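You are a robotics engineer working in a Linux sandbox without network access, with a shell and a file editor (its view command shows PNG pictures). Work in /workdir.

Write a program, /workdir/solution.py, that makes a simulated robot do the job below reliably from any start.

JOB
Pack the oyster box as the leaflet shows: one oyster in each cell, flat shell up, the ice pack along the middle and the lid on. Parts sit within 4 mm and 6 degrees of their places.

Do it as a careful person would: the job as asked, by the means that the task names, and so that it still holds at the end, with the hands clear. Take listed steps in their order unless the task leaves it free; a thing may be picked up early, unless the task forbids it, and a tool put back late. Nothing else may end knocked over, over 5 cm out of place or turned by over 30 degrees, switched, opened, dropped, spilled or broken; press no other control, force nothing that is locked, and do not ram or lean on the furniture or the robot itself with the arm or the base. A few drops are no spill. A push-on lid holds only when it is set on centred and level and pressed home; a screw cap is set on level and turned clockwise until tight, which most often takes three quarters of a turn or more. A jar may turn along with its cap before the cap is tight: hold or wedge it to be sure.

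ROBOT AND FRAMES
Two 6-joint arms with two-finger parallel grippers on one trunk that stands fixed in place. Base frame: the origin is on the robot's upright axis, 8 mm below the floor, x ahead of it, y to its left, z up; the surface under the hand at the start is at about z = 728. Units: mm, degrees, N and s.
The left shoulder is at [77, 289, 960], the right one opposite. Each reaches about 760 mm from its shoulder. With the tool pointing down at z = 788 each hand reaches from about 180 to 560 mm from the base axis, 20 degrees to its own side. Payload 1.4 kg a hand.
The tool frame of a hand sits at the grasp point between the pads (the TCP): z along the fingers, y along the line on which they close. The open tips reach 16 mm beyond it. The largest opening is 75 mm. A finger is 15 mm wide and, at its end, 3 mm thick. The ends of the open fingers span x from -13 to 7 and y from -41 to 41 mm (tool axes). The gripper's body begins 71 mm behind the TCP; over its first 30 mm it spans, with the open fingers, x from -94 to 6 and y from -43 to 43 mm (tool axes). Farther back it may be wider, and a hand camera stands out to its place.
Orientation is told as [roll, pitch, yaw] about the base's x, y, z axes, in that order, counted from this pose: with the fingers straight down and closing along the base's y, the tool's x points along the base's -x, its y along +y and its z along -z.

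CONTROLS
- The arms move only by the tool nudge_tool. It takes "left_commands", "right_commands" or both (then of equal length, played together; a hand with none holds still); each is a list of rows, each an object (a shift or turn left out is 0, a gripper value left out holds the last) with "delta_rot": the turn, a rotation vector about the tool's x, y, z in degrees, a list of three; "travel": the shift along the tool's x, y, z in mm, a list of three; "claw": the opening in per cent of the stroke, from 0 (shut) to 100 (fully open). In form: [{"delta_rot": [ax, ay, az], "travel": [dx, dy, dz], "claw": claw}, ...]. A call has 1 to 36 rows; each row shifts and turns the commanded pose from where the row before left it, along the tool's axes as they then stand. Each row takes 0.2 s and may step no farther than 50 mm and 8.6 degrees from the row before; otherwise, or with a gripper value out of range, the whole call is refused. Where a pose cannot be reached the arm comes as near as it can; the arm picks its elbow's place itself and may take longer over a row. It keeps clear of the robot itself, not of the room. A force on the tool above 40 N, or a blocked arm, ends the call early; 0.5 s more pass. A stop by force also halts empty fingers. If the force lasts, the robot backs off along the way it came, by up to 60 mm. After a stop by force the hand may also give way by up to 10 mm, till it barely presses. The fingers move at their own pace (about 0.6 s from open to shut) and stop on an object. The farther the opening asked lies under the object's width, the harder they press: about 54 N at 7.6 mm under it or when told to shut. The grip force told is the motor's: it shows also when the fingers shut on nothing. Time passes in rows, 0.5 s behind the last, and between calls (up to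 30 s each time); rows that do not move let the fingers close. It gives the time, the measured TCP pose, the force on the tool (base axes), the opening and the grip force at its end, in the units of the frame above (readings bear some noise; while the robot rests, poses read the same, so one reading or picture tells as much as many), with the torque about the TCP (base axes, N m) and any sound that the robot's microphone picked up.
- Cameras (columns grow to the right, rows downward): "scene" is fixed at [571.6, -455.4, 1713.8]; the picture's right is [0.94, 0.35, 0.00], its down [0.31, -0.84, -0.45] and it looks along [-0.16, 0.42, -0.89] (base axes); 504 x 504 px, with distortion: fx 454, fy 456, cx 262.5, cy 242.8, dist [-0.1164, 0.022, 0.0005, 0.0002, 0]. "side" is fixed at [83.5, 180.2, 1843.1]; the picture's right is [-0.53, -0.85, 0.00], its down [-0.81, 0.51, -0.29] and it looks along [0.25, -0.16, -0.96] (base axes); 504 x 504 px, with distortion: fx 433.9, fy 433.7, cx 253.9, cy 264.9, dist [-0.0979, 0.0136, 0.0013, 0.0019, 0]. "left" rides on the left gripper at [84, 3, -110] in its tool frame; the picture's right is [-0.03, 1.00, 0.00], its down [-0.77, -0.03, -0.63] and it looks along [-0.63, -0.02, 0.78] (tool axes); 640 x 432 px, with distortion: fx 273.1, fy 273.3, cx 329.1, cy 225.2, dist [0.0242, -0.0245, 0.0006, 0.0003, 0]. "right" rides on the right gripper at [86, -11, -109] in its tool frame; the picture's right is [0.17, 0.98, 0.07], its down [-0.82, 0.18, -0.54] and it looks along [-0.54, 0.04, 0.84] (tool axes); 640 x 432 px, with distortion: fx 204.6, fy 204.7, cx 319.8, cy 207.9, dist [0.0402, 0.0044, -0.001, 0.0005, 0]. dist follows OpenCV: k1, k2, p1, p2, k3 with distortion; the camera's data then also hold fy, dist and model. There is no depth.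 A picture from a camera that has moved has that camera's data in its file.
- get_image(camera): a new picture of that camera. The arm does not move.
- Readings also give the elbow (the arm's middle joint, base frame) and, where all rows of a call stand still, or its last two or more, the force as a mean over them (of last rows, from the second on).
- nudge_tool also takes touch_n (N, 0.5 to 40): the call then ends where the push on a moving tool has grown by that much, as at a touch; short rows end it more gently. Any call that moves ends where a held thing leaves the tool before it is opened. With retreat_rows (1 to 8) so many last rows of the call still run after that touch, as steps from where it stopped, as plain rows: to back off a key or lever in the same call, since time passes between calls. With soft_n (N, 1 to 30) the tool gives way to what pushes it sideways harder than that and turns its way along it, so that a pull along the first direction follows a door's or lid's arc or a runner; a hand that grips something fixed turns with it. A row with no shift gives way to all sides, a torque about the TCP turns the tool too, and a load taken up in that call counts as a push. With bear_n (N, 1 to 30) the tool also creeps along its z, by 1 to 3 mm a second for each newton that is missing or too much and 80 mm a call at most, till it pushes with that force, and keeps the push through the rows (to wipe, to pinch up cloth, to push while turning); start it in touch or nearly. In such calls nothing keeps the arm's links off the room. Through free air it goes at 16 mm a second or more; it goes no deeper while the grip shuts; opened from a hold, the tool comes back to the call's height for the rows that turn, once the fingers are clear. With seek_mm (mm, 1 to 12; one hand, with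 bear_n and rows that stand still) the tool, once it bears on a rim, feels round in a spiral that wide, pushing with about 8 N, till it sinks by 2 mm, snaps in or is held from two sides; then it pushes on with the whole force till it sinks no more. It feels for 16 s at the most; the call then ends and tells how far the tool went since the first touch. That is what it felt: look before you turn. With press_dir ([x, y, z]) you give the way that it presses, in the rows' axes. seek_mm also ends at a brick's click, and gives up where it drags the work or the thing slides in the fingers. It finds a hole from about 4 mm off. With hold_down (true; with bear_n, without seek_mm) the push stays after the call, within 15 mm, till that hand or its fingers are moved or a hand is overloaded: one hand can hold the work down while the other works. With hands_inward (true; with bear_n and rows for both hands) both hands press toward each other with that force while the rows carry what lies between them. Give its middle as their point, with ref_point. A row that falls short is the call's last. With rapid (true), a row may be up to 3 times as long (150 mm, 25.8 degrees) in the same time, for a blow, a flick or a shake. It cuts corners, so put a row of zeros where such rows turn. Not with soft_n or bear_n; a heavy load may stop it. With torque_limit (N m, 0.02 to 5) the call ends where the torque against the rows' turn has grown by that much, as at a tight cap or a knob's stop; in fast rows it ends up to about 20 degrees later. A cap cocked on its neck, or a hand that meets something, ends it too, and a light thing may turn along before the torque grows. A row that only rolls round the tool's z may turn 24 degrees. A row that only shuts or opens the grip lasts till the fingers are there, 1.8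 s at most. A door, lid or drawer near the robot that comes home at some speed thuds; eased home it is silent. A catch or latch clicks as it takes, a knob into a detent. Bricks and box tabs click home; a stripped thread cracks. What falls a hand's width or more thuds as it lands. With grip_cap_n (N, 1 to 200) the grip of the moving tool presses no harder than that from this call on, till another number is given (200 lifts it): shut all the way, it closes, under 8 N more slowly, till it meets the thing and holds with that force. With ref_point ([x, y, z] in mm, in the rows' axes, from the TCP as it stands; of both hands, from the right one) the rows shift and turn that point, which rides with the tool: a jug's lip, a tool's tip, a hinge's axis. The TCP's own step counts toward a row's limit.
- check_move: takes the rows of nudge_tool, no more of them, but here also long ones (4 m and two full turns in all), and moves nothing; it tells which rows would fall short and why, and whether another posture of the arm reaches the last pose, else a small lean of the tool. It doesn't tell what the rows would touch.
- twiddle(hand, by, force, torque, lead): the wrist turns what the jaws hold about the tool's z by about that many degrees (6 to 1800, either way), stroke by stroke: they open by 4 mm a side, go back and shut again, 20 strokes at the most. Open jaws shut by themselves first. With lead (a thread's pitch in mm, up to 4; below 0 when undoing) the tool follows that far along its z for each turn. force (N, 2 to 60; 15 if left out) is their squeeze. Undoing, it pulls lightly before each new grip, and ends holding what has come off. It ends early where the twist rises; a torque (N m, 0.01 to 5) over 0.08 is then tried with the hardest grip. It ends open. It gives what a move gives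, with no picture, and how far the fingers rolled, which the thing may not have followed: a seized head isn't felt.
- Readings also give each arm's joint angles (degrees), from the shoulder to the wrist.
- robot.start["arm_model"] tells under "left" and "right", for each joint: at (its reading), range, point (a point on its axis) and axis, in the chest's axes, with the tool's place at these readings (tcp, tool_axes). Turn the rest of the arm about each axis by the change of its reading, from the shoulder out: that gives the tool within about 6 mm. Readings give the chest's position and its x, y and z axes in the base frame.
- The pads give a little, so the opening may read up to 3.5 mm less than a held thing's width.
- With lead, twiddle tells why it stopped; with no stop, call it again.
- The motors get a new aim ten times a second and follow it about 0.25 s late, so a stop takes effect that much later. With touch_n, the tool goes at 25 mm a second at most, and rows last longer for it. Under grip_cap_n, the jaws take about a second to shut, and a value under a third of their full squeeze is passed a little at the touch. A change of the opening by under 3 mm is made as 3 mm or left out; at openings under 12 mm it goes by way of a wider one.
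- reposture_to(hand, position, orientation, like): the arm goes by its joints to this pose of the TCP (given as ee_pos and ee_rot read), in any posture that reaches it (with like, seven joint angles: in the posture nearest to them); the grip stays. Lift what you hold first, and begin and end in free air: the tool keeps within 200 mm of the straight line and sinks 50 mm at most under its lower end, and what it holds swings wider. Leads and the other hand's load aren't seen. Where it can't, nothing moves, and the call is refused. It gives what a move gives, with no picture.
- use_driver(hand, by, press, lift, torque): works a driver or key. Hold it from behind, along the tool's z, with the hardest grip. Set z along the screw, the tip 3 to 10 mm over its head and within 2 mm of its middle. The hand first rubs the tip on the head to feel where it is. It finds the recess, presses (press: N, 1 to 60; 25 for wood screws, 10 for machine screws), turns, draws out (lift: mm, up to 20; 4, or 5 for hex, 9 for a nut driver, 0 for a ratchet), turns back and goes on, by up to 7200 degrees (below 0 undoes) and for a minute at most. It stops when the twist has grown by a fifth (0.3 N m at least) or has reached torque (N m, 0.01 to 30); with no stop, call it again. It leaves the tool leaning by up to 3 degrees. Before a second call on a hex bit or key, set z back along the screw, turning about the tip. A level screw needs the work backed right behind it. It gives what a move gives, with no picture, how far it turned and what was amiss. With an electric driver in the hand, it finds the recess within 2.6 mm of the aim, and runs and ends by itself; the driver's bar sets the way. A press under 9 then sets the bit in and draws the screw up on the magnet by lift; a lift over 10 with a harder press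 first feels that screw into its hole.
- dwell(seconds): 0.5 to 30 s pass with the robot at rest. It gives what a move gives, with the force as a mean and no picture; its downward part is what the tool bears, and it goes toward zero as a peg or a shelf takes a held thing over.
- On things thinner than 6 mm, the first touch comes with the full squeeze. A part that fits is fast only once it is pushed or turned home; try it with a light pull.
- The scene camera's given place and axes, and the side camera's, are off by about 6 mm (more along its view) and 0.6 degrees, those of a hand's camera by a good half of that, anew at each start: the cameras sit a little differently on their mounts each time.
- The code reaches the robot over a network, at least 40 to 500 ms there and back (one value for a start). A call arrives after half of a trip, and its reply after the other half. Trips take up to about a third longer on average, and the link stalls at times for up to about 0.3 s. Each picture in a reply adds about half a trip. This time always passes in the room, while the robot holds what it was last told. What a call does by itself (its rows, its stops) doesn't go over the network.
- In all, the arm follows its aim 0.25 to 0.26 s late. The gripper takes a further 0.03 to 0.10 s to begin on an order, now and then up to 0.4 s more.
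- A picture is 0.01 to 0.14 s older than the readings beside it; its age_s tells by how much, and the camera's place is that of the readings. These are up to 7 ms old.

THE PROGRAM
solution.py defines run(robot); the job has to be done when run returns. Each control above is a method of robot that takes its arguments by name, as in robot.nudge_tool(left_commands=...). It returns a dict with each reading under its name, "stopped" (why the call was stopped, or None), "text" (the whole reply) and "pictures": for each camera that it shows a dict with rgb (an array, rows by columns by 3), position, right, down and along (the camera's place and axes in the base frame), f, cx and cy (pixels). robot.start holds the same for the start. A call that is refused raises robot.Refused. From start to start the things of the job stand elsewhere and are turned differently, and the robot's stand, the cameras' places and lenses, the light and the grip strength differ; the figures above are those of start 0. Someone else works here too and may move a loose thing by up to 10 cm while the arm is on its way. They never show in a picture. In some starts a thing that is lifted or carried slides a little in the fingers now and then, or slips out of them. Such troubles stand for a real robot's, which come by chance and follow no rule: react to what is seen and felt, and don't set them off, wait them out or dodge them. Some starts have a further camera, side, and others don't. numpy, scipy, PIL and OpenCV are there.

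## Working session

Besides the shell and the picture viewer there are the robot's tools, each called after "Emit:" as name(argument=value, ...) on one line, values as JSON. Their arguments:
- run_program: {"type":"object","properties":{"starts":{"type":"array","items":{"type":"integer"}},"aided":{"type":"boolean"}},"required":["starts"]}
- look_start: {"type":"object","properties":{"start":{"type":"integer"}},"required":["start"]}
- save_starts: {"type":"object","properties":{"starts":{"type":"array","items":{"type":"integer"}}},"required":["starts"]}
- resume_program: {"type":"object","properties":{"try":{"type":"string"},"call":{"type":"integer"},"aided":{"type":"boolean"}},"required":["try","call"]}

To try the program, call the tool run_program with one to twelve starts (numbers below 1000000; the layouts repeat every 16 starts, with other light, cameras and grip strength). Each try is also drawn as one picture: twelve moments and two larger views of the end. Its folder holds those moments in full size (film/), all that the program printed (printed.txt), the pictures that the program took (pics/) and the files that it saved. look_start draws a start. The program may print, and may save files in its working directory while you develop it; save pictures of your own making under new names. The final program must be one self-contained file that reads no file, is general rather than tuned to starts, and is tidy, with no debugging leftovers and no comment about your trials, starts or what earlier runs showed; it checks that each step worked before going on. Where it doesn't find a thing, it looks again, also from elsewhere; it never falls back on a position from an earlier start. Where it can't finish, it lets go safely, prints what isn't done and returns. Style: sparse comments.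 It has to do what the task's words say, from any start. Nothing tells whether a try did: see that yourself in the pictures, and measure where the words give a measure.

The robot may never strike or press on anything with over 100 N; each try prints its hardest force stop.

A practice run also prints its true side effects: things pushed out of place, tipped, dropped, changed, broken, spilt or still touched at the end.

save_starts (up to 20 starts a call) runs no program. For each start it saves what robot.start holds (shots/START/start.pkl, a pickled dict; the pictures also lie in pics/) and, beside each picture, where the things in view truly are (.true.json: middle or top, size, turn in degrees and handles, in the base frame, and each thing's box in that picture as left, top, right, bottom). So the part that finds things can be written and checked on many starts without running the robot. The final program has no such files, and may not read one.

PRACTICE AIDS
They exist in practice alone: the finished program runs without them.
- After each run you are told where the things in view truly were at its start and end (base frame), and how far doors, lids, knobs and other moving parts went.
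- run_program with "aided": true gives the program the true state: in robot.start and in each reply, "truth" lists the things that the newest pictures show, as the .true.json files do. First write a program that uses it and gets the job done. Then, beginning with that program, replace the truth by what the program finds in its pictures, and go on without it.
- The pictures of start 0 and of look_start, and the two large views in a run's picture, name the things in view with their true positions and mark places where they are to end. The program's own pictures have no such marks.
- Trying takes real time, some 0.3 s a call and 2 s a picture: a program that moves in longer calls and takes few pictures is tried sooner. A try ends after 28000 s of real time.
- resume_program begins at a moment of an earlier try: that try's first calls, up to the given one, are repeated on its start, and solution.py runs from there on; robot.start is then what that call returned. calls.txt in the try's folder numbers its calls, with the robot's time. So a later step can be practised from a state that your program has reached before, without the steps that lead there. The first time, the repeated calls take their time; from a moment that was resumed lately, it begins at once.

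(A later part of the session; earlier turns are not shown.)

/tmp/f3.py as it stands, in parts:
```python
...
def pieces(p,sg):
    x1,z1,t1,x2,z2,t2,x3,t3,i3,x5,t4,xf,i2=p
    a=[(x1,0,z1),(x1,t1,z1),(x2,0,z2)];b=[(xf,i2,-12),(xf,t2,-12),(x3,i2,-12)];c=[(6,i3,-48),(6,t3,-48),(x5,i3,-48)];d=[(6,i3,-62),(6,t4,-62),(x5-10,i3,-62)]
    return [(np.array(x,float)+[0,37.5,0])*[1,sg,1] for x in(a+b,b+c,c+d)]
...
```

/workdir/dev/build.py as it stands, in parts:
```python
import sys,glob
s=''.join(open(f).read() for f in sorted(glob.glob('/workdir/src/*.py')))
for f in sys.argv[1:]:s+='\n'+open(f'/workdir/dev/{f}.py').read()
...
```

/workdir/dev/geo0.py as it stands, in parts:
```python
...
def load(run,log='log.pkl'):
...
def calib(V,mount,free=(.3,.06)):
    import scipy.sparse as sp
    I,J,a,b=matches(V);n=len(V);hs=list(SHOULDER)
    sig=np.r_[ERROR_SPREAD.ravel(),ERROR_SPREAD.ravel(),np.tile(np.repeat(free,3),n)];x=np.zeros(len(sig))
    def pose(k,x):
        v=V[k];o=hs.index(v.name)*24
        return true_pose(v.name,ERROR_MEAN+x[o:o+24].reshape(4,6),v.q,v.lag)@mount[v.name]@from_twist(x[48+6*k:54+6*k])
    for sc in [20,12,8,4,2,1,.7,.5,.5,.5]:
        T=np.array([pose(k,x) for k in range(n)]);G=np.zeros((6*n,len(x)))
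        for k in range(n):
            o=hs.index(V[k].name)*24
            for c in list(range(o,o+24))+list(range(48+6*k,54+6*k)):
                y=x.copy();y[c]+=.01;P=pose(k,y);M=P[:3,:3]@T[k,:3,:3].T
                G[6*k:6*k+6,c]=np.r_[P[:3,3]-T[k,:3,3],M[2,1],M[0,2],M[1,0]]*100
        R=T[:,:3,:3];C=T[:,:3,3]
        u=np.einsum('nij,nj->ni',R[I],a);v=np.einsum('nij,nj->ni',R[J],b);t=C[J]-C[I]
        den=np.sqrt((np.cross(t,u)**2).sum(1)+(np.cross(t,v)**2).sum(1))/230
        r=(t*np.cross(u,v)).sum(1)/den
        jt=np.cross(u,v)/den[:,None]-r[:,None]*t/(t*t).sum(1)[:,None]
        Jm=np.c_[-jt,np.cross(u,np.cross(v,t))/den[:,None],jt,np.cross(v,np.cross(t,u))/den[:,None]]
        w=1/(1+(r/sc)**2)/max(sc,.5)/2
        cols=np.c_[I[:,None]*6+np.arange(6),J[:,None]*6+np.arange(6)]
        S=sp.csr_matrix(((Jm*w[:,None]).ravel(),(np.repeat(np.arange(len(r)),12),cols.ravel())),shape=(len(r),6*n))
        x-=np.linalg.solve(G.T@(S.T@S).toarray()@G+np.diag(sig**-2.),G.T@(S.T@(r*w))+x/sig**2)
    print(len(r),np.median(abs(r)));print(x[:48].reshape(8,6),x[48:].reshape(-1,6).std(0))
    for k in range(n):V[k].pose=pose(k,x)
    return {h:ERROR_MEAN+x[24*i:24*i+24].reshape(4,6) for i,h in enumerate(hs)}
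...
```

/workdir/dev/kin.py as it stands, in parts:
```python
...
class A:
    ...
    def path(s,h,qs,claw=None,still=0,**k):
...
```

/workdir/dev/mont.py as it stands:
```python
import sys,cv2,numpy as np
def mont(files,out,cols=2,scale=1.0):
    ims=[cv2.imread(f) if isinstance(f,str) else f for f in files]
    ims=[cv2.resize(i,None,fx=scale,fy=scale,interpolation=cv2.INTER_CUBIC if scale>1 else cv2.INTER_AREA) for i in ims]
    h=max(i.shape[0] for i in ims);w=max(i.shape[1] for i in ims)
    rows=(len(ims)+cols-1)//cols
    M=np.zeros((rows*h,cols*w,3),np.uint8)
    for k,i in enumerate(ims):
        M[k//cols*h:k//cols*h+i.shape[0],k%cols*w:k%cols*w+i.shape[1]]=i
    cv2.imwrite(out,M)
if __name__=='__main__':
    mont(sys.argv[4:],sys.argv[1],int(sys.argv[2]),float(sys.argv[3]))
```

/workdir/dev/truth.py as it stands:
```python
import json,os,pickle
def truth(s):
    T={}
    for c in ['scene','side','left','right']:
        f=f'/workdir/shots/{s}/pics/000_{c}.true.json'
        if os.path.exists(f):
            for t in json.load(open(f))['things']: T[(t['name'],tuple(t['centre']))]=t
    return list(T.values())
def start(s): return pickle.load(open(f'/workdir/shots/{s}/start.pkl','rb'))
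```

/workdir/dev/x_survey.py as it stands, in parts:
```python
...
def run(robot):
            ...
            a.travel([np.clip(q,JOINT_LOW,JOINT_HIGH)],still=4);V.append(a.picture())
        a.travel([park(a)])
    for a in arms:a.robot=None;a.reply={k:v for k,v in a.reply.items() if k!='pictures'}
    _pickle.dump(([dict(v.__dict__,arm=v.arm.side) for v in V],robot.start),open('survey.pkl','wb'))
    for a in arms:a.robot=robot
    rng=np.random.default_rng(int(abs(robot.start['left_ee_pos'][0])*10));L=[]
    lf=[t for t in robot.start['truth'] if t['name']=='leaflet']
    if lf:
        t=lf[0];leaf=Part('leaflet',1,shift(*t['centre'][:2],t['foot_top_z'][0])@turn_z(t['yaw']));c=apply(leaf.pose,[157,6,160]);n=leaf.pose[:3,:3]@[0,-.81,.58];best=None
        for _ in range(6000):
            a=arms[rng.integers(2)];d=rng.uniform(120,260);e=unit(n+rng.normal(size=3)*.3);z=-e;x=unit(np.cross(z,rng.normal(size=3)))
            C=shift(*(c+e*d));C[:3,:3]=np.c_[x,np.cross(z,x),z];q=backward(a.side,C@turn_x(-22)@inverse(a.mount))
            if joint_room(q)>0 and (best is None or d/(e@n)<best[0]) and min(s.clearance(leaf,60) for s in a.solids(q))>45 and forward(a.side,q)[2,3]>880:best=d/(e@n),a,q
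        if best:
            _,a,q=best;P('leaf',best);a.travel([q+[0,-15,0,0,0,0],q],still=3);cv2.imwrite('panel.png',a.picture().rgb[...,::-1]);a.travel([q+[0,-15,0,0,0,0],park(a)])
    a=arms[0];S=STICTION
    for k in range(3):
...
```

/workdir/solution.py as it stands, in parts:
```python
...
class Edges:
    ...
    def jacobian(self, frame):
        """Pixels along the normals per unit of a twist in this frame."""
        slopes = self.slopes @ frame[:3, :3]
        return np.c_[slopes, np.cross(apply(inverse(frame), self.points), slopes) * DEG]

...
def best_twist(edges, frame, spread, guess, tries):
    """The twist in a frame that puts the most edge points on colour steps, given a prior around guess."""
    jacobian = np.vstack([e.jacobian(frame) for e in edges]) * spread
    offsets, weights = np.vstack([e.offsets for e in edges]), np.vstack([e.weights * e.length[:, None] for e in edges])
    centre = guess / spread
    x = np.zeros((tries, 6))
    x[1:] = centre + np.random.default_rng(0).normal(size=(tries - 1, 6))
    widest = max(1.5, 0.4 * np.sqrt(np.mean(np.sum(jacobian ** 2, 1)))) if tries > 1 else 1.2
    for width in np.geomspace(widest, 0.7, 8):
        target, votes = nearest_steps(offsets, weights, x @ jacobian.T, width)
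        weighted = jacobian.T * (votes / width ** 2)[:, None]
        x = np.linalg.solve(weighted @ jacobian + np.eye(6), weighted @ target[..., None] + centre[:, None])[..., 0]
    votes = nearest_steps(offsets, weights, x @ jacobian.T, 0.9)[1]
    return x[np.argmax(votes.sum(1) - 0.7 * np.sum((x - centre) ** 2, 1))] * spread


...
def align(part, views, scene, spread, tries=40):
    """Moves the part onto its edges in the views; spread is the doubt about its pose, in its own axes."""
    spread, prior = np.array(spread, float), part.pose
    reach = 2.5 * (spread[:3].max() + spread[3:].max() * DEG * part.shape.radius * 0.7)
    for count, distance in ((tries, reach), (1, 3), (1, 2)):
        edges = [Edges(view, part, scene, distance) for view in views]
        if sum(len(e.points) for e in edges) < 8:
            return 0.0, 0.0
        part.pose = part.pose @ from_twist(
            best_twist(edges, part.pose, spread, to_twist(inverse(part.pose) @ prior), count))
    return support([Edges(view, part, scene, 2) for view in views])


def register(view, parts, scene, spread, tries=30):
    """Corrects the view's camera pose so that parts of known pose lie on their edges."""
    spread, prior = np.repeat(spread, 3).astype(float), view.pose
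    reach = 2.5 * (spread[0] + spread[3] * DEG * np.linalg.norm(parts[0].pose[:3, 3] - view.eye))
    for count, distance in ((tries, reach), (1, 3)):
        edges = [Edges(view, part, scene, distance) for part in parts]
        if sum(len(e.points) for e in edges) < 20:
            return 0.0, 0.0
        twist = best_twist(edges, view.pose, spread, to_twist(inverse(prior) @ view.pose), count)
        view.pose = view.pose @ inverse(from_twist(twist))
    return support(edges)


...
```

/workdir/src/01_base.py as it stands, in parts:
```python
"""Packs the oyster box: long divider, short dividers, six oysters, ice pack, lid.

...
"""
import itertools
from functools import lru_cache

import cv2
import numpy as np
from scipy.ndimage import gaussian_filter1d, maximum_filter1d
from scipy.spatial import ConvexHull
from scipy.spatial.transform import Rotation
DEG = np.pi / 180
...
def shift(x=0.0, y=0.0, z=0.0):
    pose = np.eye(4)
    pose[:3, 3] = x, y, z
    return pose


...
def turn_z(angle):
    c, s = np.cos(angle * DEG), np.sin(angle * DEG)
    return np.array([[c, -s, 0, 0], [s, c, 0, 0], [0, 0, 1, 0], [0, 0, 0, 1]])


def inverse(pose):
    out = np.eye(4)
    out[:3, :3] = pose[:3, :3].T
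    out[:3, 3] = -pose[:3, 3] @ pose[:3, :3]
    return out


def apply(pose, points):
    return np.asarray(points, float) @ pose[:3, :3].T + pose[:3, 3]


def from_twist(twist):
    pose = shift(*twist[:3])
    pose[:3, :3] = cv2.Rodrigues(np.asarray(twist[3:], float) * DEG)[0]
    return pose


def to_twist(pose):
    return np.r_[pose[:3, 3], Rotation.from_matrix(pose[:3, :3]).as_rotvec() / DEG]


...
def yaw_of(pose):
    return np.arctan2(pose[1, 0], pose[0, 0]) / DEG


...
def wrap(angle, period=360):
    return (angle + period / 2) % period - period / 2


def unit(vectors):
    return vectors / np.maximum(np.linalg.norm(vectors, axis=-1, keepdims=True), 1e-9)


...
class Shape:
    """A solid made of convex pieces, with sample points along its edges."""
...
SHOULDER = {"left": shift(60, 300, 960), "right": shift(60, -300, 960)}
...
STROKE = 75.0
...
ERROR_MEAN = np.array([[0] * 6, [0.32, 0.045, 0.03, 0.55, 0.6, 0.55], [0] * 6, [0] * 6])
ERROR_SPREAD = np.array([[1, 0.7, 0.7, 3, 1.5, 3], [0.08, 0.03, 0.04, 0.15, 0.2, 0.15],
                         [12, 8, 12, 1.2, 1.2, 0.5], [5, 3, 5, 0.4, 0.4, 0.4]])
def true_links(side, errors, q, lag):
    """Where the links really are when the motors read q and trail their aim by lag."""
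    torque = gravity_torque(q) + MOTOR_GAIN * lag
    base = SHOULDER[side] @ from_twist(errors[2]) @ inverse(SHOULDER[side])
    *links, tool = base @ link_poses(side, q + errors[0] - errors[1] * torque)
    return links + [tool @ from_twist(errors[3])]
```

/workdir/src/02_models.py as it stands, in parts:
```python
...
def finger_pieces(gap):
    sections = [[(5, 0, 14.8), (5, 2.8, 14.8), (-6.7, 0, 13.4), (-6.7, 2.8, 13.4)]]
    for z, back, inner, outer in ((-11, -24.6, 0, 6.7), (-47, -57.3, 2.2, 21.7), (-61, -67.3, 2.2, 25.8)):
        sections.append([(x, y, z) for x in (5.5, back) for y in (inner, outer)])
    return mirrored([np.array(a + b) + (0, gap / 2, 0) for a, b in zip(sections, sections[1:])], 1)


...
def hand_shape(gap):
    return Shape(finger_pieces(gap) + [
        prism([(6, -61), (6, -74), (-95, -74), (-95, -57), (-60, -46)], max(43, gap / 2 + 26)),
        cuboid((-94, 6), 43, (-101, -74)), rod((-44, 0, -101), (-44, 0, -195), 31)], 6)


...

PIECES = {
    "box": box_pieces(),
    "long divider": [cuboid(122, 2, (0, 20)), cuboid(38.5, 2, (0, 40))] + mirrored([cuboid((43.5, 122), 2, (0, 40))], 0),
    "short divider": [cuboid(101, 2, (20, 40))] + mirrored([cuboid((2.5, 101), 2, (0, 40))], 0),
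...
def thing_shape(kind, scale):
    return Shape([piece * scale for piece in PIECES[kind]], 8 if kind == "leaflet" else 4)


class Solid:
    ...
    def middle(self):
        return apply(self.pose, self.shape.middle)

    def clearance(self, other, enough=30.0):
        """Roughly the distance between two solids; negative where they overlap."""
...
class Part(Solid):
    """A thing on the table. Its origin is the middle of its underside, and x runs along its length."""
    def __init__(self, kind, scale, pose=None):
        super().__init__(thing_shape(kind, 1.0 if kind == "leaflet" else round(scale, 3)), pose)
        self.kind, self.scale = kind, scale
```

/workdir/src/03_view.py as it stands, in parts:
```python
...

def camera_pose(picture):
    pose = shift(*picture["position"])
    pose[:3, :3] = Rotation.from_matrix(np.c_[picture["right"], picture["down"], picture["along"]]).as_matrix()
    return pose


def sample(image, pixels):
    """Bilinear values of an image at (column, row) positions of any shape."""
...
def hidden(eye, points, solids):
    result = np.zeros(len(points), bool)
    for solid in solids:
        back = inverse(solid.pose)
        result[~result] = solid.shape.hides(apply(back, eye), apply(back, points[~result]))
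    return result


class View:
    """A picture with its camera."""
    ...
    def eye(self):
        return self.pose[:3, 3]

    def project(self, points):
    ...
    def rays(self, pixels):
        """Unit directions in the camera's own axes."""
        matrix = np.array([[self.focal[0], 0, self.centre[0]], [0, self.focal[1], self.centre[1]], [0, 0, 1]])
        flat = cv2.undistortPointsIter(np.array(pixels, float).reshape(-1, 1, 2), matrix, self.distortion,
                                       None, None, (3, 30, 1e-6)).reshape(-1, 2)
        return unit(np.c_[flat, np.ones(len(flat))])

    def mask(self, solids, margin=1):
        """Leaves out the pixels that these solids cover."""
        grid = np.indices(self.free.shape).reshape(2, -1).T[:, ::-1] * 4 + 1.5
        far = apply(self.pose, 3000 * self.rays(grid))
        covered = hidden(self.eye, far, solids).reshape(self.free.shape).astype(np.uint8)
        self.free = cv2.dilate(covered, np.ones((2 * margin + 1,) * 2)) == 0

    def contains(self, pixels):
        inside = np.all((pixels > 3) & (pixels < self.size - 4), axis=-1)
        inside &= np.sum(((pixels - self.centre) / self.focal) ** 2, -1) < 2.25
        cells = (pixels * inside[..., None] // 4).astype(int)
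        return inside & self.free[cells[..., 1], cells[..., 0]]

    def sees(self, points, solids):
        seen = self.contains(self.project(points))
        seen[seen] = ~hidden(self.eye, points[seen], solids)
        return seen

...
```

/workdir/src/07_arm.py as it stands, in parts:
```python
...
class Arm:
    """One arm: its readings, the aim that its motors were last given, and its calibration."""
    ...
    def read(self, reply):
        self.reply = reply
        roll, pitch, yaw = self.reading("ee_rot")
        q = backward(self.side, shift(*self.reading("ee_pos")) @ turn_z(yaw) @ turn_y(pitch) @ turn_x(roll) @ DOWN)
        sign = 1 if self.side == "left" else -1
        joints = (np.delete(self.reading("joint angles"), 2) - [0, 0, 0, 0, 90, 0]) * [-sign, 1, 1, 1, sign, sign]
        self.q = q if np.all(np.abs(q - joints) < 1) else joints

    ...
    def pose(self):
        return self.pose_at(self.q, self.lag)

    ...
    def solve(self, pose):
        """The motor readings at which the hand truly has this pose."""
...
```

```bash
cd /workdir; export OMP_NUM_THREADS=1 OPENBLAS_NUM_THREADS=1; cat > src/04_fit.py <<'E'


# ---------------------------------------------------------------- fitting shapes to edges

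def ramp(value, zero, one):
    return np.clip((value - zero) / (one - zero), 0, 1)


def likeness(kind, colour):
    """How well colours suit a kind of thing, from 0 to 1."""
    red, green, blue = np.moveaxis(colour.astype(np.float32) + 8, -1, 0)
    warmth = np.log(red / blue)
    if kind == "fingers":
        return 0.6 + 0.4 * ramp(np.maximum(red, blue), 130, 80)
    if kind == "table":
        return ramp(warmth, -0.15, -0.35) * ramp(green, 1.6 * TABLE_GREEN, 1.35 * TABLE_GREEN)
    if kind == "ice pack":
        return ramp(warmth, -0.1, -0.3) * ramp(green, 0.9 * TABLE_GREEN, 1.55 * TABLE_GREEN)
    if kind == "ice":
        return ramp(np.abs(warmth - 0.03), 0.4, 0.25) * ramp(blue, 85, 115)
    if kind == "oyster":
        return ramp(warmth, -0.1, 0.15) * ramp(np.log(red / green), 0.32, 0.2) * ramp(blue, 165, 110)
    if kind in ("block", "leaflet"):
        return ramp(warmth, -0.4, -0.1)
    return ramp(warmth, -0.1, 0.4)


class Edges:
    """The edge points of a part that a view can see."""

    def __init__(self, view, part, scene):
        shape = part.shape
        toward = unit(apply(inverse(part.pose), view.eye) - shape.points)
        first, second = (np.sum(toward * normal, 1) for normal in shape.faces)
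        outline = first * second < 0
        chosen = np.flatnonzero(outline | (shape.sharp & (first > 0.05) & (second > 0.05)))
        lifted = apply(part.pose, shape.points[chosen] + 0.6 * toward[chosen])
        chosen = chosen[view.sees(lifted, [part] + [other for other in scene if other is not part])]
        self.view, self.part, self.local, self.outline = view, part, shape.points[chosen], outline[chosen]
        self.points = apply(part.pose, self.local)
        self.pixels = view.project(self.points)
        along = view.project(apply(part.pose, self.local + shape.tangents[chosen])) - self.pixels
        self.length = np.clip(np.linalg.norm(along, axis=1), 0, 1.5)
        self.along = unit(along)
        outward = view.project(apply(part.pose, self.local + sum(n[chosen] for n in shape.faces))) - self.pixels
        normals = self.along[:, ::-1] * [1, -1]
        self.normals = normals * np.where(np.sum(normals * outward, 1) < 0, -1, 1)[:, None]
        self.slopes = view.slopes(self.points, self.normals)
        self.offsets = self.weights = np.zeros((0, 5))

    def search(self, reach):
        """Finds the strongest colour steps across each edge point, up to this many mm away."""
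        if not len(self.points):
            return self
        half = int(np.clip(reach * np.linalg.norm(self.slopes, axis=1).max(), 2, 40)) + 3
        steps = np.arange(-half, half + 0.1, 0.5)
        grid = self.pixels[:, None] + steps[:, None] * self.normals[:, None]
        image = self.view.rgb.astype(np.float32)
        colour = sum(sample(image, grid + k * self.along[:, None]) for k in (-1.5, -0.5, 0.5, 1.5)) / 4
        change = np.linalg.norm(gaussian_filter1d(colour, 1.2, axis=1, order=1), axis=2)
        change *= 200 / (colour.max(2) + 60)
        before, after = np.roll(change, 1, 1), np.roll(change, -1, 1)
        peak = (change > before) & (change >= after) & self.view.contains(grid) & (np.abs(steps) <= half - 2)
        suits = likeness(self.part.kind, colour)
        inner, outer = np.roll(suits, 3, 1), np.roll(suits, -3, 1)
        fitting = np.where(self.outline[:, None], inner * np.clip(0.5 + inner - outer, 0, 1), 0.5 * inner * outer)
        strength = peak * fitting * change ** 2 / (change ** 2 + 16)
        best = np.argsort(-strength, 1)[:, :5]
        refined = steps + 0.25 * (after - before) / np.maximum(2 * change - before - after, 1e-6) * peak
        self.offsets, self.weights = np.take_along_axis(refined, best, 1), np.take_along_axis(strength, best, 1)
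        return self

    def jacobian(self, frame):
        """Pixels along the normals per unit of a twist in this frame."""
        slopes = self.slopes @ frame[:3, :3]
        return np.c_[slopes, np.cross(apply(inverse(frame), self.points), slopes) * DEG]

    def nearest(self, width):
        return nearest_steps(self.offsets, self.weights, np.zeros(len(self.offsets)), width)


def nearest_steps(offsets, weights, moved, width):
    votes = weights * np.exp(-0.5 * np.minimum(((offsets - moved[..., None]) / width) ** 2, 60))
    return offsets[np.arange(len(offsets)), votes.argmax(-1)], votes.max(-1)


def best_twist(edges, frame, spread, guess, tries):
    """The twist in a frame that puts the most edge points on colour steps, given a prior around guess."""
    jacobian = np.vstack([e.jacobian(frame) for e in edges]) * spread
    offsets, weights = np.vstack([e.offsets for e in edges]), np.vstack([e.weights * e.length[:, None] for e in edges])
    stride = len(offsets) * tries // 24000 + 1
    jacobian, offsets, weights = jacobian[::stride], offsets[::stride], weights[::stride] * stride
    centre = guess / spread
    x = np.zeros((tries, 6))
    x[1:] = centre + np.random.default_rng(0).normal(size=(tries - 1, 6))
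    widest = max(1.5, 0.4 * np.sqrt(np.mean(np.sum(jacobian ** 2, 1)))) if tries > 1 else 1.2
    for width in np.geomspace(widest, 0.7, 8):
        target, votes = nearest_steps(offsets, weights, x @ jacobian.T, width)
        weighted = jacobian.T * (votes / width ** 2)[:, None]
        x = np.linalg.solve(weighted @ jacobian + np.eye(6), weighted @ target[..., None] + centre[:, None])[..., 0]
    votes = nearest_steps(offsets, weights, x @ jacobian.T, 0.9)[1]
    return x[np.argmax(votes.sum(1) - 0.7 * np.sum((x - centre) ** 2, 1))] * spread


Fit = namedtuple("Fit", "share length")


def support(part, views, scene):
    """The share of the part's visible outline that lies on colour steps, and that outline's length in points."""
    edges = [Edges(view, part, scene).search(3) for view in views]
    votes = np.concatenate([e.nearest(2.2 if part.kind == "oyster" else 1.3)[1][e.outline] for e in edges])
    length = np.concatenate([e.length[e.outline] for e in edges])
    return Fit(float(np.minimum(4 * votes, 1) @ length / (length.sum() + 2)), float(length.sum()))


def align(part, views, scene, spread, tries=40):
    """Moves the part onto its edges in the views; spread is the doubt about its pose, in its own axes."""
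    spread, prior = np.array(spread, float), part.pose
    reach = 2.5 * (spread[:3].max() + spread[3:].max() * DEG * part.shape.radius * 0.7)
    for count, distance in ((tries, reach), (1, 3)):
        edges = [Edges(view, part, scene).search(distance) for view in views]
        if sum(len(e.points) for e in edges) < 8:
            return Fit(0.0, 0.0)
        part.pose = part.pose @ from_twist(
            best_twist(edges, part.pose, spread, to_twist(inverse(part.pose) @ prior), count))
    return support(part, views, scene)


def register(view, parts, scene, spread, tries=30):
    """Corrects the view's camera pose so that parts of known pose lie on their edges."""
    spread, prior = np.array(spread, float), view.pose
    reach = 2.5 * (spread[2] + spread[3] * DEG * np.linalg.norm(parts[0].middle - view.eye))
    for count, distance in ((tries, reach), (1, 3)):
        edges = [Edges(view, part, scene).search(distance) for part in parts]
        if sum(len(e.points) for e in edges) >= 20:
            twist = best_twist(edges, view.pose, spread, to_twist(inverse(prior) @ view.pose), count)
            view.pose = view.pose @ inverse(from_twist(twist))


def edge_equations(views, parts, scene, width):
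    """Normal equations for a twist of each view and for a twist and a growth in per cent of each part."""
    size = 6 * len(views) + 7 * len(parts)
    matrix, vector = np.zeros((size, size)), np.zeros(size)
    for (i, view), (j, part) in itertools.product(enumerate(views), enumerate(parts)):
        edges = Edges(view, part, scene).search(3 * width)
        offsets, votes = edges.nearest(width)
        growth = np.sum(edges.slopes * (edges.points - part.pose[:3, 3]), 1) / 100
        jacobian = np.c_[-edges.jacobian(view.pose), edges.jacobian(part.pose), growth]
        weighted = jacobian.T * votes * edges.length / width ** 2
        index = np.r_[6 * i + np.arange(6), 6 * len(views) + 7 * j + np.arange(7)]
        matrix[np.ix_(index, index)] += weighted @ jacobian
        vector[index] += weighted @ offsets
    return matrix, vector
E
cat > src/05_calibrate.py <<'E'


# ---------------------------------------------------------------- calibrating the arms from their own pictures

def trim_camera(arm, views):
    """Finds where the camera really sits, from the outline of the open fingers, and how bright it is."""
    lens = copy(arm.lens)
    lens.rgb, lens.pose = np.median([view.rgb for view in views], 0), arm.stated_mount
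    register(lens, [Part("fingers", 1.0, np.eye(4))], [], (2.3, 2.3, 4.4, 0.15, 0.15, 0.2), 80)
    pixels = np.vstack([view.rgb[:200:4, ::4].reshape(-1, 3) for view in views]).astype(float)
    arm.mount, arm.brightness = lens.pose, (TABLE_GREEN - 8) / np.median(pixels[pixels[:, 2] > 1.45 * pixels[:, 0], 1])
    lens.mask([Solid(hand_shape(STROKE), np.eye(4))], 3)
    for view in views:
        view.rgb, view.free = cv2.convertScaleAbs(view.rgb, alpha=arm.brightness), lens.free


def matched_rays(views):
    """For each feature found in two views: their numbers and the ray to it in each."""
    sift = cv2.SIFT_create(contrastThreshold=0.02, enable_precise_upscale=True)
    features, matches = [], []
    for view in views:
        points, descriptors = sift.detectAndCompute(cv2.cvtColor(view.rgb, cv2.COLOR_RGB2GRAY), None)
        pixels = np.array([point.pt for point in points])
        usable = view.contains(pixels)
        descriptors = np.sqrt(descriptors / (descriptors.sum(1, keepdims=True) + 1e-6))
        features.append((view.rays(pixels)[usable], descriptors[usable]))
    for i, j in itertools.combinations(range(len(views)), 2):
        similarity = features[i][1] @ features[j][1].T
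        if min(similarity.shape) < 12 or np.linalg.norm(views[i].eye - views[j].eye) < 20:
            continue
        partner = similarity.argmax(1)
        second, first = np.sort(np.partition(similarity, -2)[:, -2:]).T
        good = (1 - first < 0.64 * (1 - second)) & (similarity.argmax(0)[partner] == np.arange(len(partner)))
        if good.sum() < 12:
            continue
        a, b = features[i][0][good], features[j][0][partner[good]]
        agree = cv2.findEssentialMat(a[:, :2] / a[:, 2:], b[:, :2] / b[:, 2:], np.eye(3), cv2.USAC_FAST, 0.99,
                                     PIXEL, 300)[1]
        if agree is not None and agree.sum() >= 12:
            agree = agree[:, 0] > 0
            matches.append((np.full(agree.sum(), i), np.full(agree.sum(), j), a[agree], b[agree]))
    return [np.concatenate(column) for column in zip(*matches)]


def feature_equations(views, matches, width):
    """Normal equations for the twists of the views that make matched rays meet."""
    i, j, a, b = matches
    poses = np.array([view.pose for view in views])
    axes, baseline = poses[:, :3, :3], poses[j, :3, 3] - poses[i, :3, 3]
    a, b = np.einsum("nij,nj->ni", axes[i], a), np.einsum("nij,nj->ni", axes[j], b)
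    size = PIXEL * np.sqrt(np.sum(np.cross(baseline, a) ** 2 + np.cross(baseline, b) ** 2, 1, keepdims=True))
    miss = np.sum(baseline * np.cross(a, b), 1, keepdims=True) / size
    by_place = np.cross(a, b) / size - miss * baseline / np.sum(baseline ** 2, 1, keepdims=True)
    blocks = ((i, -by_place), (i, np.cross(a, np.cross(b, baseline)) * DEG / size),
              (j, by_place), (j, np.cross(b, np.cross(baseline, a)) * DEG / size))
    weight = 0.5 / width / (1 + (miss / width) ** 2)
    values = weight * np.hstack([np.einsum("ni,nij->nj", block, axes[k]) for k, block in blocks])
    columns = np.c_[6 * i[:, None] + np.arange(6), 6 * j[:, None] + np.arange(6)]
    jacobian = csr_matrix((values.ravel(), columns.ravel(), 12 * np.arange(len(i) + 1)), (len(i), 6 * len(views)))
    return (jacobian.T @ jacobian).toarray(), -jacobian.T @ (weight * miss)[:, 0]


class Calibration:
    """Adjusts the arms' errors until their pictures agree with each other and with the things' shapes."""

    def __init__(self, arms, views):
        self.arms, self.views, self.matches = arms, views, matched_rays(views)
        self.wobble = np.zeros((len(views), 6))
        self.place_views()

    def camera(self, k, errors):
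        view = self.views[k]
        return true_links(view.arm.side, errors, view.q, view.lag)[-1] @ view.arm.mount @ from_twist(self.wobble[k])

    def place_views(self):
        for k, view in enumerate(self.views):
            view.pose = self.camera(k, view.arm.errors)

    def influence(self):
        """Twists of the views per unit of each arm's errors and of each view's own wobble."""
        by_errors = np.zeros((len(self.views), 6, 2, 24))
        for k, view in enumerate(self.views):
            for n, nudge in enumerate(0.01 * np.eye(24).reshape(24, 4, 6)):
                m = inverse(view.pose) @ self.camera(k, view.arm.errors + nudge)
                by_errors[k, :, self.arms.index(view.arm), n] = 100 * np.r_[m[:3, 3], m[[2, 0, 1], [1, 2, 0]] / DEG]
        return np.c_[by_errors.reshape(-1, 48), np.eye(self.wobble.size)]

    def step(self, width, table=None, parts=()):
        """One round; the parts stand level on the table, whose height and scale are adjusted too."""
        count = self.wobble.size
        matrix, vector = edge_equations(self.views, parts, table.parts if parts else [], 1.5 * width)
        feature_matrix, feature_vector = feature_equations(self.views, self.matches, width)
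        matrix[:count, :count] += feature_matrix
        vector[:count] += feature_vector
        shared = np.vstack([np.zeros((count, 2))] + [np.eye(7)[:, [2, 6]]] * len(parts))
        influence = np.c_[block_diag(self.influence(), *[np.eye(7)[:, [0, 1, 5]]] * len(parts)), shared]
        loose = np.zeros(3 * len(parts) + 2)
        now = np.r_[np.ravel([arm.errors - ERROR_MEAN for arm in self.arms]), self.wobble.ravel(), loose]
        spread = np.r_[np.ravel([ERROR_SPREAD] * 2), np.tile(np.repeat([0.3, 0.06], 3), len(self.views)), loose + 20]
        change = np.linalg.solve(influence.T @ matrix @ influence + np.diag(spread ** -2),
                                 influence.T @ vector - now / spread ** 2)
        for arm, errors in zip(self.arms, change[:48].reshape(2, 4, 6)):
            arm.errors = arm.errors + errors
        self.wobble += change[48:48 + count].reshape(-1, 6)
        self.place_views()
        for part, (x, y, yaw) in zip(parts, change[48 + count:-2].reshape(-1, 3)):
            part.pose = part.pose @ shift(x, y) @ turn_z(yaw)
        if parts:
            table.resize(table.height + change[-2], table.scale * (1 + change[-1] / 100))
E
python3 - <<'E'
s=open('src/01_base.py').read()
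s=s.replace('import itertools\n','import itertools\nfrom collections import namedtuple\nfrom copy import copy\n').replace('from scipy.ndimage import gaussian_filter1d, maximum_filter1d\n','from scipy.linalg import block_diag\nfrom scipy.ndimage import gaussian_filter1d\nfrom scipy.sparse import csr_matrix\n')
open('src/01_base.py','w').write(s)
s=open('src/02_models.py').read()
s=s.replace('PIECES = {\n','PIECES = {\n    "fingers": finger_pieces(STROKE),\n')
s=s.replace('''        super().__init__(thing_shape(kind, 1.0 if kind == "leaflet" else round(scale, 3)), pose)
        self.kind, self.scale = kind, scale
''','''        super().__init__(None, pose)
        self.kind = kind
        self.resize(scale)

    def resize(self, scale):
        self.shape = thing_shape(self.kind, 1.0 if self.kind == "leaflet" else round(scale, 3))

    def at(self, pose):
        twin = copy(self)
        twin.pose = pose
        return twin
''').replace('8 if kind == "leaflet" else 4)','{"leaflet": 10, "fingers": 2}.get(kind, 4))')
open('src/02_models.py','w').write(s)
s=open('src/03_view.py').read()
s=s.replace('''def camera_pose''','''PIXEL = 1 / 230
TABLE_GREEN = 95


def camera_pose''')
open('src/03_view.py','w').write(s)
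E
cat > dev/off.py <<'E'
"""offline helpers: exec all of src, load surveys"""
import glob,pickle,sys,os,time,types
for _f in sorted(glob.glob('/workdir/src/*.py')):exec(compile(open(_f).read(),_f,'exec'))
np.set_printoptions(precision=2,suppress=True,linewidth=200)
from truth import start,truth
from mont import mont
def survey(s):
    D,st=pickle.load(open(glob.glob(f'/workdir/runs/00[78]_start{s}/survey.pkl')[0],'rb'))
    r=types.SimpleNamespace(start=st);arms=[Arm(r,h) for h in SHOULDER];V=[]
    for d in D:
        v=View.__new__(View);v.__dict__.update(d);v.arm=arms[d['arm']=='right'];V.append(v)
    return arms,V
def draw(v,pts,sc=1,col=(0,255,0),im=None):
    if im is None:
        im=v.rgb[...,::-1].astype(np.uint8).copy();m=~v.free.repeat(4,0).repeat(4,1)[:im.shape[0],:im.shape[1]];im[m]=im[m]*.7+(0,0,40)
        im=cv2.resize(im,None,fx=sc,fy=sc,interpolation=cv2.INTER_CUBIC if sc>1 else cv2.INTER_AREA)
    if len(pts):
      px=v.project(pts)
      for p in px[np.abs(px).max(1)<2000]:cv2.circle(im,tuple(int(x) for x in((p+.5)*sc*16-8)),8,col,-1,cv2.LINE_AA,4)
    return im
def show(v,parts,sc=1):return draw(v,np.vstack([Edges(v,p,parts).points for p in parts]),sc)
def rect(v,T,xr,yr,res):
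    X,Y=np.meshgrid(np.arange(xr[0],xr[1],res),np.arange(yr[1],yr[0],-res))
    px=v.project(apply(T,np.stack([X,Y,0*X],-1)));im=sample(v.rgb,px)[...,::-1].copy();im[~v.contains(px)]=0
    return im
def crop(v,part,scene,n=240,pad=1.25,dots=True):
    px=v.project(apply(part.pose,part.shape.corners));c=(px.max(0)+px.min(0))/2;sc=n/min(np.ptp(px,axis=0).max()*pad,700)
    M=np.array([[sc,0,n/2-sc*c[0]],[0,sc,n/2-sc*c[1]]]);im=cv2.warpAffine(draw(v,[]),M,(n,n),flags=cv2.INTER_CUBIC)
    if dots:
      for p in Edges(v,part,scene).pixels:cv2.circle(im,tuple(int(x) for x in(M@[*p,1])*16),10,(0,255,0),-1,cv2.LINE_AA,4)
    return im
KIND={'oyster box':'box','cupped oyster':'oyster','box lid':'lid','divider block':'block'}
def true_parts(s):
    out={}
    for s2 in(s%16,s%16+16):
        for t in truth(s2):
            k=KIND.get(t['name'],t['name'])
            if not any(np.linalg.norm(p[:2,3]-t['centre'][:2])<8 for p in out.get(k,[])):out.setdefault(k,[]).append(shift(*t['centre'][:2],t['foot_top_z'][0])@turn_z(t['yaw']+(90 if k=='oyster' else 0)))
            if k=='box':out['k']=(t['size'][0]+t['size'][1])/474
    return out
E
cat > dev/t_cal.py <<'E'
from off import *
for s in map(int,sys.argv[1:]):
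    t=time.time();arms,V=survey(s)
    for a in arms:trim_camera(a,[v for v in V if v.arm is a])
    t1=time.time();C=Calibration(arms,V);t2=time.time()
    for w in(20,12,8,4,2,1,.7,.5,.5):C.step(w)
    print(s,'n',len(C.matches[0]),'t %.1f %.1f %.1f'%(t1-t,t2-t1,time.time()-t2),'wob',C.wobble.std(0),[round(a.brightness,2) for a in arms],[to_twist(inverse(a.stated_mount)@a.mount)[:3] for a in arms],np.sort(np.bincount(np.r_[C.matches[0],C.matches[1]],minlength=24))[:4],flush=True)
    for a in arms:a.robot=a.reply=None
    pickle.dump(C,open(f'/tmp/C{s}.pkl','wb'))
E
cd dev; python3 t_cal.py 16 17 18 19 20 21 22 23 & python3 t_cal.py 24 25 26 27 28 29 30 31; wait
```

```text
24 n 3365 t 0.3 4.2 0.5 wob [0.05 0.06 0.02 0.02 0.01 0.01] [np.float64(0.84), np.float64(0.77)] [array([-6.13,  0.74,  3.62]), array([ 0.89, -3.27, -2.5 ])] [  0 138 171 173]
16 n 2268 t 0.3 5.2 0.6 wob [0.04 0.04 0.03 0.01 0.01 0.01] [np.float64(1.04), np.float64(0.97)] [array([3.  , 2.53, 2.05]), array([ 0.82, -4.44,  2.87])] [17 51 53 58]
25 n 3222 t 0.3 5.4 0.5 wob [0.07 0.08 0.05 0.02 0.02 0.01] [np.float64(1.12), np.float64(1.05)] [array([-1.64,  0.16,  3.61]), array([ 1.69, -2.85,  9.67])] [ 33  86  98 119]
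17 n 3304 t 0.3 5.2 0.6 wob [0.04 0.08 0.03 0.02 0.01 0.01] [np.float64(1.3), np.float64(1.34)] [array([0.7 , 4.65, 1.58]), array([4.37, 0.4 , 4.05])] [  0  30  82 213]
26 n 3510 t 0.3 4.3 0.6 wob [0.06 0.08 0.04 0.02 0.01 0.01] [np.float64(1.09), np.float64(0.99)] [array([-1.76,  2.04,  1.1 ]), array([ 1.37, -3.03,  5.35])] [  0  26 177 194]
18 n 2255 t 0.3 4.8 0.6 wob [0.03 0.05 0.02 0.01 0.01 0.01] [np.float64(1.02), np.float64(1.06)] [array([2.57, 5.58, 2.78]), array([-0.51, -1.98,  8.62])] [  0  13  86 100]
27 n 2452 t 0.3 4.8 0.5 wob [0.05 0.08 0.03 0.02 0.01 0.01] [np.float64(1.12), np.float64(0.87)] [array([1.  , 1.94, 4.88]), array([ 1.16,  0.93, -3.74])] [12 12 14 61]
19 n 2358 t 0.3 5.4 0.6 wob [0.04 0.05 0.04 0.01 0.01 0.01] [np.float64(1.14), np.float64(1.12)] [array([ 2.11,  0.39, -2.36]), array([-1.36, -5.03,  1.24])] [12 12 28 69]
28 n 3220 t 0.3 5.2 0.5 wob [0.07 0.05 0.04 0.01 0.02 0.01] [np.float64(1.01), np.float64(0.76)] [array([2.06, 0.44, 5.06]), array([-2.29, -1.15, -1.43])] [  0  45  66 109]
20 n 2385 t 0.3 4.2 0.6 wob [0.05 0.06 0.03 0.01 0.01 0.01] [np.float64(0.85), np.float64(1.05)] [array([-0.68,  3.41, -1.39]), array([0.14, 1.5 , 0.08])] [ 0  0 14 43]
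29 n 2611 t 0.3 5.2 0.5 wob [0.02 0.03 0.02 0.01 0.01 0.01] [np.float64(1.26), np.float64(1.19)] [array([ 0.02,  4.98, -5.09]), array([-0.16,  1.56, -2.68])] [ 0  0 47 56]
21 n 1893 t 0.3 4.6 0.6 wob [0.03 0.04 0.03 0.01 0.01 0.01] [np.float64(1.43), np.float64(1.16)] [array([0.66, 0.8 , 4.47]), array([-0.23, -2.6 , -0.19])] [ 0  0 15 24]
22 n 2801 t 0.3 4.9 0.6 wob [0.04 0.05 0.03 0.01 0.01 0.01] [np.float64(0.81), np.float64(0.82)] [array([2.36, 1.13, 0.7 ]), array([-0.43, -0.55, -2.57])] [ 68  89  96 155]
30 n 2850 t 0.3 6.5 0.6 wob [0.04 0.05 0.03 0.01 0.01 0.01] [np.float64(1.21), np.float64(1.34)] [array([ 0.01, -0.63,  1.2 ]), array([ 2.33, -4.23,  5.02])] [ 17  55  93 182]
23 n 2872 t 0.3 5.3 0.5 wob [0.05 0.06 0.03 0.01 0.01 0.01] [np.float64(1.1), np.float64(1.24)] [array([1.96, 0.94, 7.86]), array([-0.71, -4.14, -3.76])] [ 0 13 59 63]
31 n 3538 t 0.3 5.7 0.5 wob [0.07 0.08 0.05 0.02 0.02 0.02] [np.float64(1.18), np.float64(1.07)] [array([-1.96,  0.9 ,  0.33]), array([ 1.66,  0.41, -1.2 ])] [ 0  0 35 75]
```

```bash
cd /workdir; export OMP_NUM_THREADS=1 OPENBLAS_NUM_THREADS=1; cat > src/06_search.py <<'E'


# ---------------------------------------------------------------- finding things

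class Area:
    """A grid over a piece of the table."""

    def __init__(self, low, high, step=3.0):
        self.low, self.step = np.array(low[:2], float), step
        self.grid = np.dstack(np.meshgrid(*[np.arange(a, b, step) for a, b in zip(low[:2], high)], indexing="ij"))

    def colours(self, views, kind, height, screens=(), beyond=0.0):
        """How well each point at this height looks like the kind from all sides; NaN where it is not seen."""
        points = np.c_[self.grid.reshape(-1, 2), np.full(self.grid.size // 2, height)]
        total, count = np.zeros((2, len(points)))
        for view in views:
            pixels = view.project(points)
            seen = view.contains(pixels)
            seen[seen] = ~hidden(view.eye, points[seen] + beyond * (points[seen] - view.eye), screens)
            total[seen] += (0.1 + 0.9 * likeness(kind, sample(view.rgb, pixels[seen]))) ** -0.5
            count += seen
        return np.where(count > 0, (count / np.maximum(total, 1)) ** 2, np.nan).reshape(self.grid.shape[:2])

    def likely_poses(self, part, views, scene, count):
        """Poses, as high and as tilted as the part's own, at which its footprint suits the colours best."""
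        start = shift(*-part.middle[:2]) @ part.pose
        corners = apply(start, part.shape.corners)
        radii = np.linalg.norm(corners[:, :2], axis=1)
        height = corners[np.argmax(radii + 0.01 * corners[:, 2]), 2] - 2
        colours = self.colours(views, part.kind, height, scene, 0.5 if "divider" in part.kind else 0)
        colours = np.nan_to_num(colours - 0.5).astype(np.float32)
        half = int((radii.max() + 16) / self.step)
        cells = (np.indices((2 * half + 1,) * 2).transpose(1, 2, 0) - half) * self.step
        best, best_yaw = np.full(colours.shape, -1.0), np.zeros(colours.shape)
        for yaw in np.arange(0, 360 if part.kind == "oyster" else 180, 1.5 * self.step / radii.max() / DEG):
            sides = ConvexHull(apply(turn_z(yaw), corners)[:, :2]).equations
            distance = np.max(cells @ sides[:, :2].T + sides[:, 2], -1)
            inside, around = (distance < 0) & (distance > -20), (distance > 3) & (distance < 13)
            score = cv2.filter2D(colours, -1, inside / inside.sum() - 0.7 * around / around.sum(), borderType=0)
            best, best_yaw = np.maximum(score, best), np.where(score > best, yaw, best_yaw)
        poses = []
        for _ in range(count):
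            cell = np.unravel_index(best.argmax(), best.shape)
            poses.append(shift(*self.grid[cell]) @ turn_z(best_yaw[cell]) @ start)
            away = (self.grid - self.grid[cell]) @ turn_z(best_yaw[cell])[:2, :2]
            best[np.all(np.abs(away) < np.maximum(0.3 * np.ptp(corners[:, :2], axis=0), 12), -1)] = -1
        return poses


def best_fit(part, poses, views, scene, spread, tries=24):
    """Tries the part at each pose; gives the twin that fits best, and its fit."""
    best = part, Fit(0.0, 0.0)
    for pose in poses:
        twin = part.at(pose)
        fit = align(twin, views, scene, spread, tries)
        if merit(fit) > merit(best[1]) and all(twin.clearance(other) > -4 for other in scene):
            best = twin, fit
    return best


def merit(fit):
    return fit.share * fit.length / (fit.length + 20)


class Table:
    """What is known of the things."""

    def __init__(self):
        self.height, self.scale, self.parts = 720.0, 1.0, []

    def resize(self, height, scale):
        for part in self.parts:
            part.pose = shift(z=height - self.height) @ part.pose
            part.resize(scale)
        self.height, self.scale = height, scale

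    def new(self, kind, level=0.0):
        return Part(kind, self.scale, shift(z=self.height + level * self.scale))
E
cat > dev/t_find.py <<'E'
from off import *
FLAT=lambda d,a,z=.01:(d,d,z,.01,.01,a)
for s in map(int,sys.argv[1:]):
    C=pickle.load(open(f'/tmp/C{s}.pkl','rb'));V=C.views;T=true_parts(s);tb=Table();A=Area((0,-520),(950,800));t=time.time()
    def rep(p,f):
        d=min([(np.linalg.norm(X[:2,3]-p.pose[:2,3]),p.pose[:3,3]-X[:3,3],wrap(yaw_of(p.pose)-yaw_of(X),180)) for X in T.get(p.kind,[np.eye(4)])],key=lambda x:x[0])
        print(s,p.kind,'%.2f %4.0f'%f,d[1],'%.1f'%d[2],'t %.1f'%(time.time()-t))
    P=Area((0,-520),(950,800),5).likely_poses(tb.new('box'),V,[],2)
    R=[(best_fit(Part('box',k),P,V,[],(6,6,8,.5,.5,2)),k) for k in(.91,.94,.97,1,1.03,1.06)]
    (p,f),k=max(R,key=lambda r:merit(r[0][1]));p.pose=shift(*p.pose[:3,3])@turn_z(yaw_of(p.pose));tb.height=p.pose[2,3];tb.scale=k;tb.parts.append(p)
    for w in(2,1.5,1,.7):C.step(w,tb,tb.parts)
    for kind in('lid','ice pack'):
        p=tb.new(kind);p,f=best_fit(p,A.likely_poses(p,V,tb.parts,2),V,tb.parts,FLAT(4,2));tb.parts.append(p)
    for w in(2,1.5,1,.7,.6,.6):C.step(w,tb,tb.parts)
    for p in tb.parts:rep(p,support(p,V,tb.parts))
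    print('   k',k,round(tb.scale,3),round(T['k'],3),C.wobble.std(0),flush=True)
    pickle.dump((C,tb),open(f'/tmp/D{s}.pkl','wb'))
E
cd dev; python3 t_find.py 16 17 18 19 20 21 22 23 > /tmp/o1 & python3 t_find.py 24 25 26 27 28 29 30 31 >/tmp/o2; wait; cat /tmp/o1 /tmp/o2
```

```text
16 box 0.97 3359 [8.48 0.1  1.85] -0.2 t 11.8
16 lid 0.95 1759 [ 7.83 -0.86  1.86] -0.2 t 11.9
16 ice pack 0.56  670 [10.02 -0.65  1.85] 0.4 t 11.9
   k 1 1.011 1.011 [0.18 0.17 0.17 0.03 0.03 0.03]
17 box 0.98 4406 [-5.1   1.4   0.84] 0.7 t 10.8
17 lid 0.91 1645 [-7.14  1.65  0.85] 0.3 t 10.8
17 ice pack 0.84  777 [-2.02  0.46  0.84] 0.5 t 10.8
   k 1.06 1.055 1.051 [0.26 0.25 0.22 0.05 0.05 0.04]
18 box 0.95 3629 [-0.43 -0.26 -0.54] 0.5 t 11.4
18 lid 0.91 1630 [-0.71 -0.5  -0.53] 0.8 t 11.5
18 ice pack 0.67  305 [ 1.93  0.24 -0.54] 0.9 t 11.5
   k 0.97 0.98 0.977 [0.23 0.21 0.24 0.03 0.03 0.04]
19 box 0.97 3201 [-5.1  -0.82  5.73] 0.4 t 10.7
19 lid 0.96  725 [-5.52 -4.78  5.73] 0.6 t 10.7
19 ice pack 0.63  733 [-4.73 -0.13  5.73] 0.5 t 10.7
   k 0.97 0.973 0.977 [0.17 0.09 0.22 0.03 0.04 0.04]
20 box 0.95 4275 [ 1.97  7.59 -3.41] 1.2 t 11.8
20 lid 0.92 1774 [-2.56  7.84 -3.4 ] 0.9 t 11.9
20 ice pack 0.66  450 [ 8.65  8.21 -3.42] 0.4 t 11.9
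   k 1 1.003 0.996 [0.17 0.16 0.14 0.04 0.04 0.05]
21 box 0.98 3202 [8.32 2.   0.95] -0.2 t 9.6
21 lid 0.92  514 [7.35 2.79 0.95] -0.1 t 9.6
21 ice pack 0.86  555 [10.02  1.11  0.95] -0.1 t 9.6
   k 0.94 0.934 0.935 [0.24 0.16 0.16 0.03 0.04 0.04]
22 box 0.53 3708 [-11.79 -29.94  -2.07] 89.9 t 11.4
22 lid 0.55 1369 [-4.7   2.43 -2.07] 0.1 t 11.4
22 ice pack 0.38  660 [-6.01  7.69 -2.07] -0.5 t 11.4
   k 1 0.982 0.924 [0.18 0.18 0.17 0.04 0.03 0.03]
23 box 0.96 4119 [12.1  -1.11 -2.84] -0.4 t 10.1
23 lid 0.88  947 [12.44 -1.66 -2.84] -0.2 t 10.1
23 ice pack 0.68  566 [13.37 -3.27 -2.85] 0.0 t 10.2
   k 1.06 1.055 1.051 [0.18 0.16 0.25 0.03 0.03 0.06]
24 box 0.57 4335 [ -5.59 -38.52  -6.38] -90.0 t 13.3
24 lid 0.48 1646 [-42.53   2.42  -6.38] 89.9 t 13.3
24 ice pack 0.35  745 [-12.12 -32.24  -6.38] -0.6 t 13.4
   k 1.06 1.064 0.939 [0.17 0.29 0.27 0.04 0.03 0.05]
25 box 0.90 3382 [-0.61 -0.81  3.73] 0.0 t 11.1
25 lid 0.96 1306 [-2.09 -4.72  3.73] 0.3 t 11.1
25 ice pack 0.66  913 [2.72 3.31 3.72] 0.9 t 11.1
   k 0.94 0.954 0.96 [0.29 0.28 0.32 0.07 0.06 0.06]
26 box 0.96 4385 [-1.8   0.34 -0.31] -0.2 t 13.1
26 lid 0.93 1690 [-0.45 -0.3  -0.3 ] -0.4 t 13.1
26 ice pack 0.55  760 [-2.07  0.27 -0.31] 0.1 t 13.2
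   k 0.94 0.933 0.935 [0.24 0.2  0.24 0.04 0.04 0.05]
27 box 0.95 4106 [-2.68  0.06  1.46] 0.2 t 11.7
27 lid 0.79 1085 [ -70.05 -302.96    1.45] 23.1 t 11.7
27 ice pack 0.52  563 [-1.71  1.73  1.45] 0.5 t 11.7
   k 1 1.015 1.017 [0.24 0.23 0.32 0.04 0.05 0.04]
28 box 0.96 3377 [-6.55 -1.83  3.94] -0.0 t 10.1
28 lid 0.95  890 [-3.88 -3.61  3.95] -0.2 t 10.1
28 ice pack 0.53  557 [-9.94 -3.26  3.94] -0.2 t 10.2
   k 0.94 0.947 0.949 [0.29 0.16 0.18 0.03 0.06 0.05]
29 box 0.97 2719 [ 5.44 -0.05  3.5 ] 0.2 t 9.0
29 lid 0.96  486 [ 7.47 -1.74  3.5 ] 0.0 t 9.0
29 ice pack 0.63  645 [ 3.94 -0.3   3.49] -0.2 t 9.1
   k 0.94 0.945 0.949 [0.13 0.16 0.15 0.02 0.03 0.04]
30 box 0.95 4161 [ 1.01  1.27 -2.62] -0.3 t 12.4
30 lid 0.93 1615 [ 1.94  0.53 -2.61] 0.1 t 12.5
30 ice pack 0.71  622 [ 2.16  0.1  -2.62] 0.2 t 12.5
   k 1 1.026 1.023 [0.22 0.18 0.23 0.03 0.05 0.05]
31 box 0.52 3649 [-18.42  12.36   3.68] 89.8 t 11.5
31 lid 0.93  843 [ 5.88 -5.44  3.68] -0.2 t 11.6
31 ice pack 0.69  575 [ 4.71 -6.42  3.68] -0.5 t 11.6
   k 0.97 0.956 0.945 [0.2  0.15 0.14 0.04 0.04 0.03]
```

```bash
cd /workdir/dev; export OMP_NUM_THREADS=1 OPENBLAS_NUM_THREADS=1; python3 - <<'E'
s=open('t_find.py').read()
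s=s.replace("    P=Area((0,-520),(950,800),5).likely_poses(tb.new('box'),V,[],2)\n","").replace("best_fit(Part('box',k),P,V,","best_fit(Part('box',k),Area((0,-520),(950,800),5).likely_poses(Part('box',k,shift(z=720)),V,[],2),V,")
open('t_find.py','w').write(s)
E
python3 t_find.py 22 24 > /tmp/o1 & python3 t_find.py 25 31 >/tmp/o2; wait; cat /tmp/o1 /tmp/o2
cat > /tmp/v.py <<'E'
import sys;sys.path.insert(0,'/workdir/dev')
from off import *
ims=[]
for s in(16,26,27):
    C,tb=pickle.load(open(f'/tmp/D{s}.pkl','rb'));p=tb.parts[2]
    V=sorted(C.views,key=lambda v:-Edges(v,p,tb.parts).length.sum()/np.linalg.norm(v.eye-p.middle))
    ims+=[crop(v,p,tb.parts,330,1.1) for v in V[:2]]
for s in(16,17,20):
    C,tb=pickle.load(open(f'/tmp/D{s}.pkl','rb'));p=copy(tb.parts[1]);p.shape=Shape([p.shape.pieces[2]])
    V=sorted(C.views,key=lambda v:-Edges(v,p,[]).length.sum()/np.linalg.norm(v.eye-p.middle)*(.3+abs(unit(v.eye-p.middle)@p.pose[:3,1])))
    ims+=[crop(v,p,[],330,1.3) for v in V[:2]]
mont(ims,'/workdir/v/a.png',4)
E
python3 /tmp/v.py
```

```text
22 box 0.94 3550 [ 2.8  -2.18 -0.53] 0.0 t 13.1
22 lid 0.95 1346 [ 0.92 -1.71 -0.52] 0.8 t 13.1
22 ice pack 0.56  606 [ 6.66 -2.76 -0.52] -0.1 t 13.1
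   k 0.91 0.929 0.924 [0.24 0.16 0.24 0.04 0.06 0.05]
24 box 0.96 3839 [-1.31  0.32  1.75] 0.3 t 13.6
24 lid 0.95 1594 [-1.56 -1.75  1.76] 0.5 t 13.6
24 ice pack 0.53  695 [-2.12  1.11  1.75] 0.4 t 13.7
   k 0.94 0.936 0.939 [0.21 0.22 0.23 0.04 0.04 0.05]
25 box 0.90 3382 [-0.6  -0.81  3.73] 0.0 t 13.1
25 lid 0.96 1306 [-2.08 -4.71  3.74] 0.3 t 13.1
25 ice pack 0.66  913 [2.73 3.3  3.73] 0.9 t 13.2
   k 0.94 0.954 0.96 [0.29 0.28 0.32 0.07 0.06 0.06]
31 box 0.95 3394 [ 4.51 -4.16  4.56] -0.2 t 12.9
31 lid 0.93  913 [ 8.1  -6.37  4.56] -0.3 t 13.0
31 ice pack 0.72  568 [ 4.24 -7.46  4.55] -0.6 t 13.0
   k 0.94 0.945 0.945 [0.2  0.18 0.22 0.04 0.05 0.05]
```

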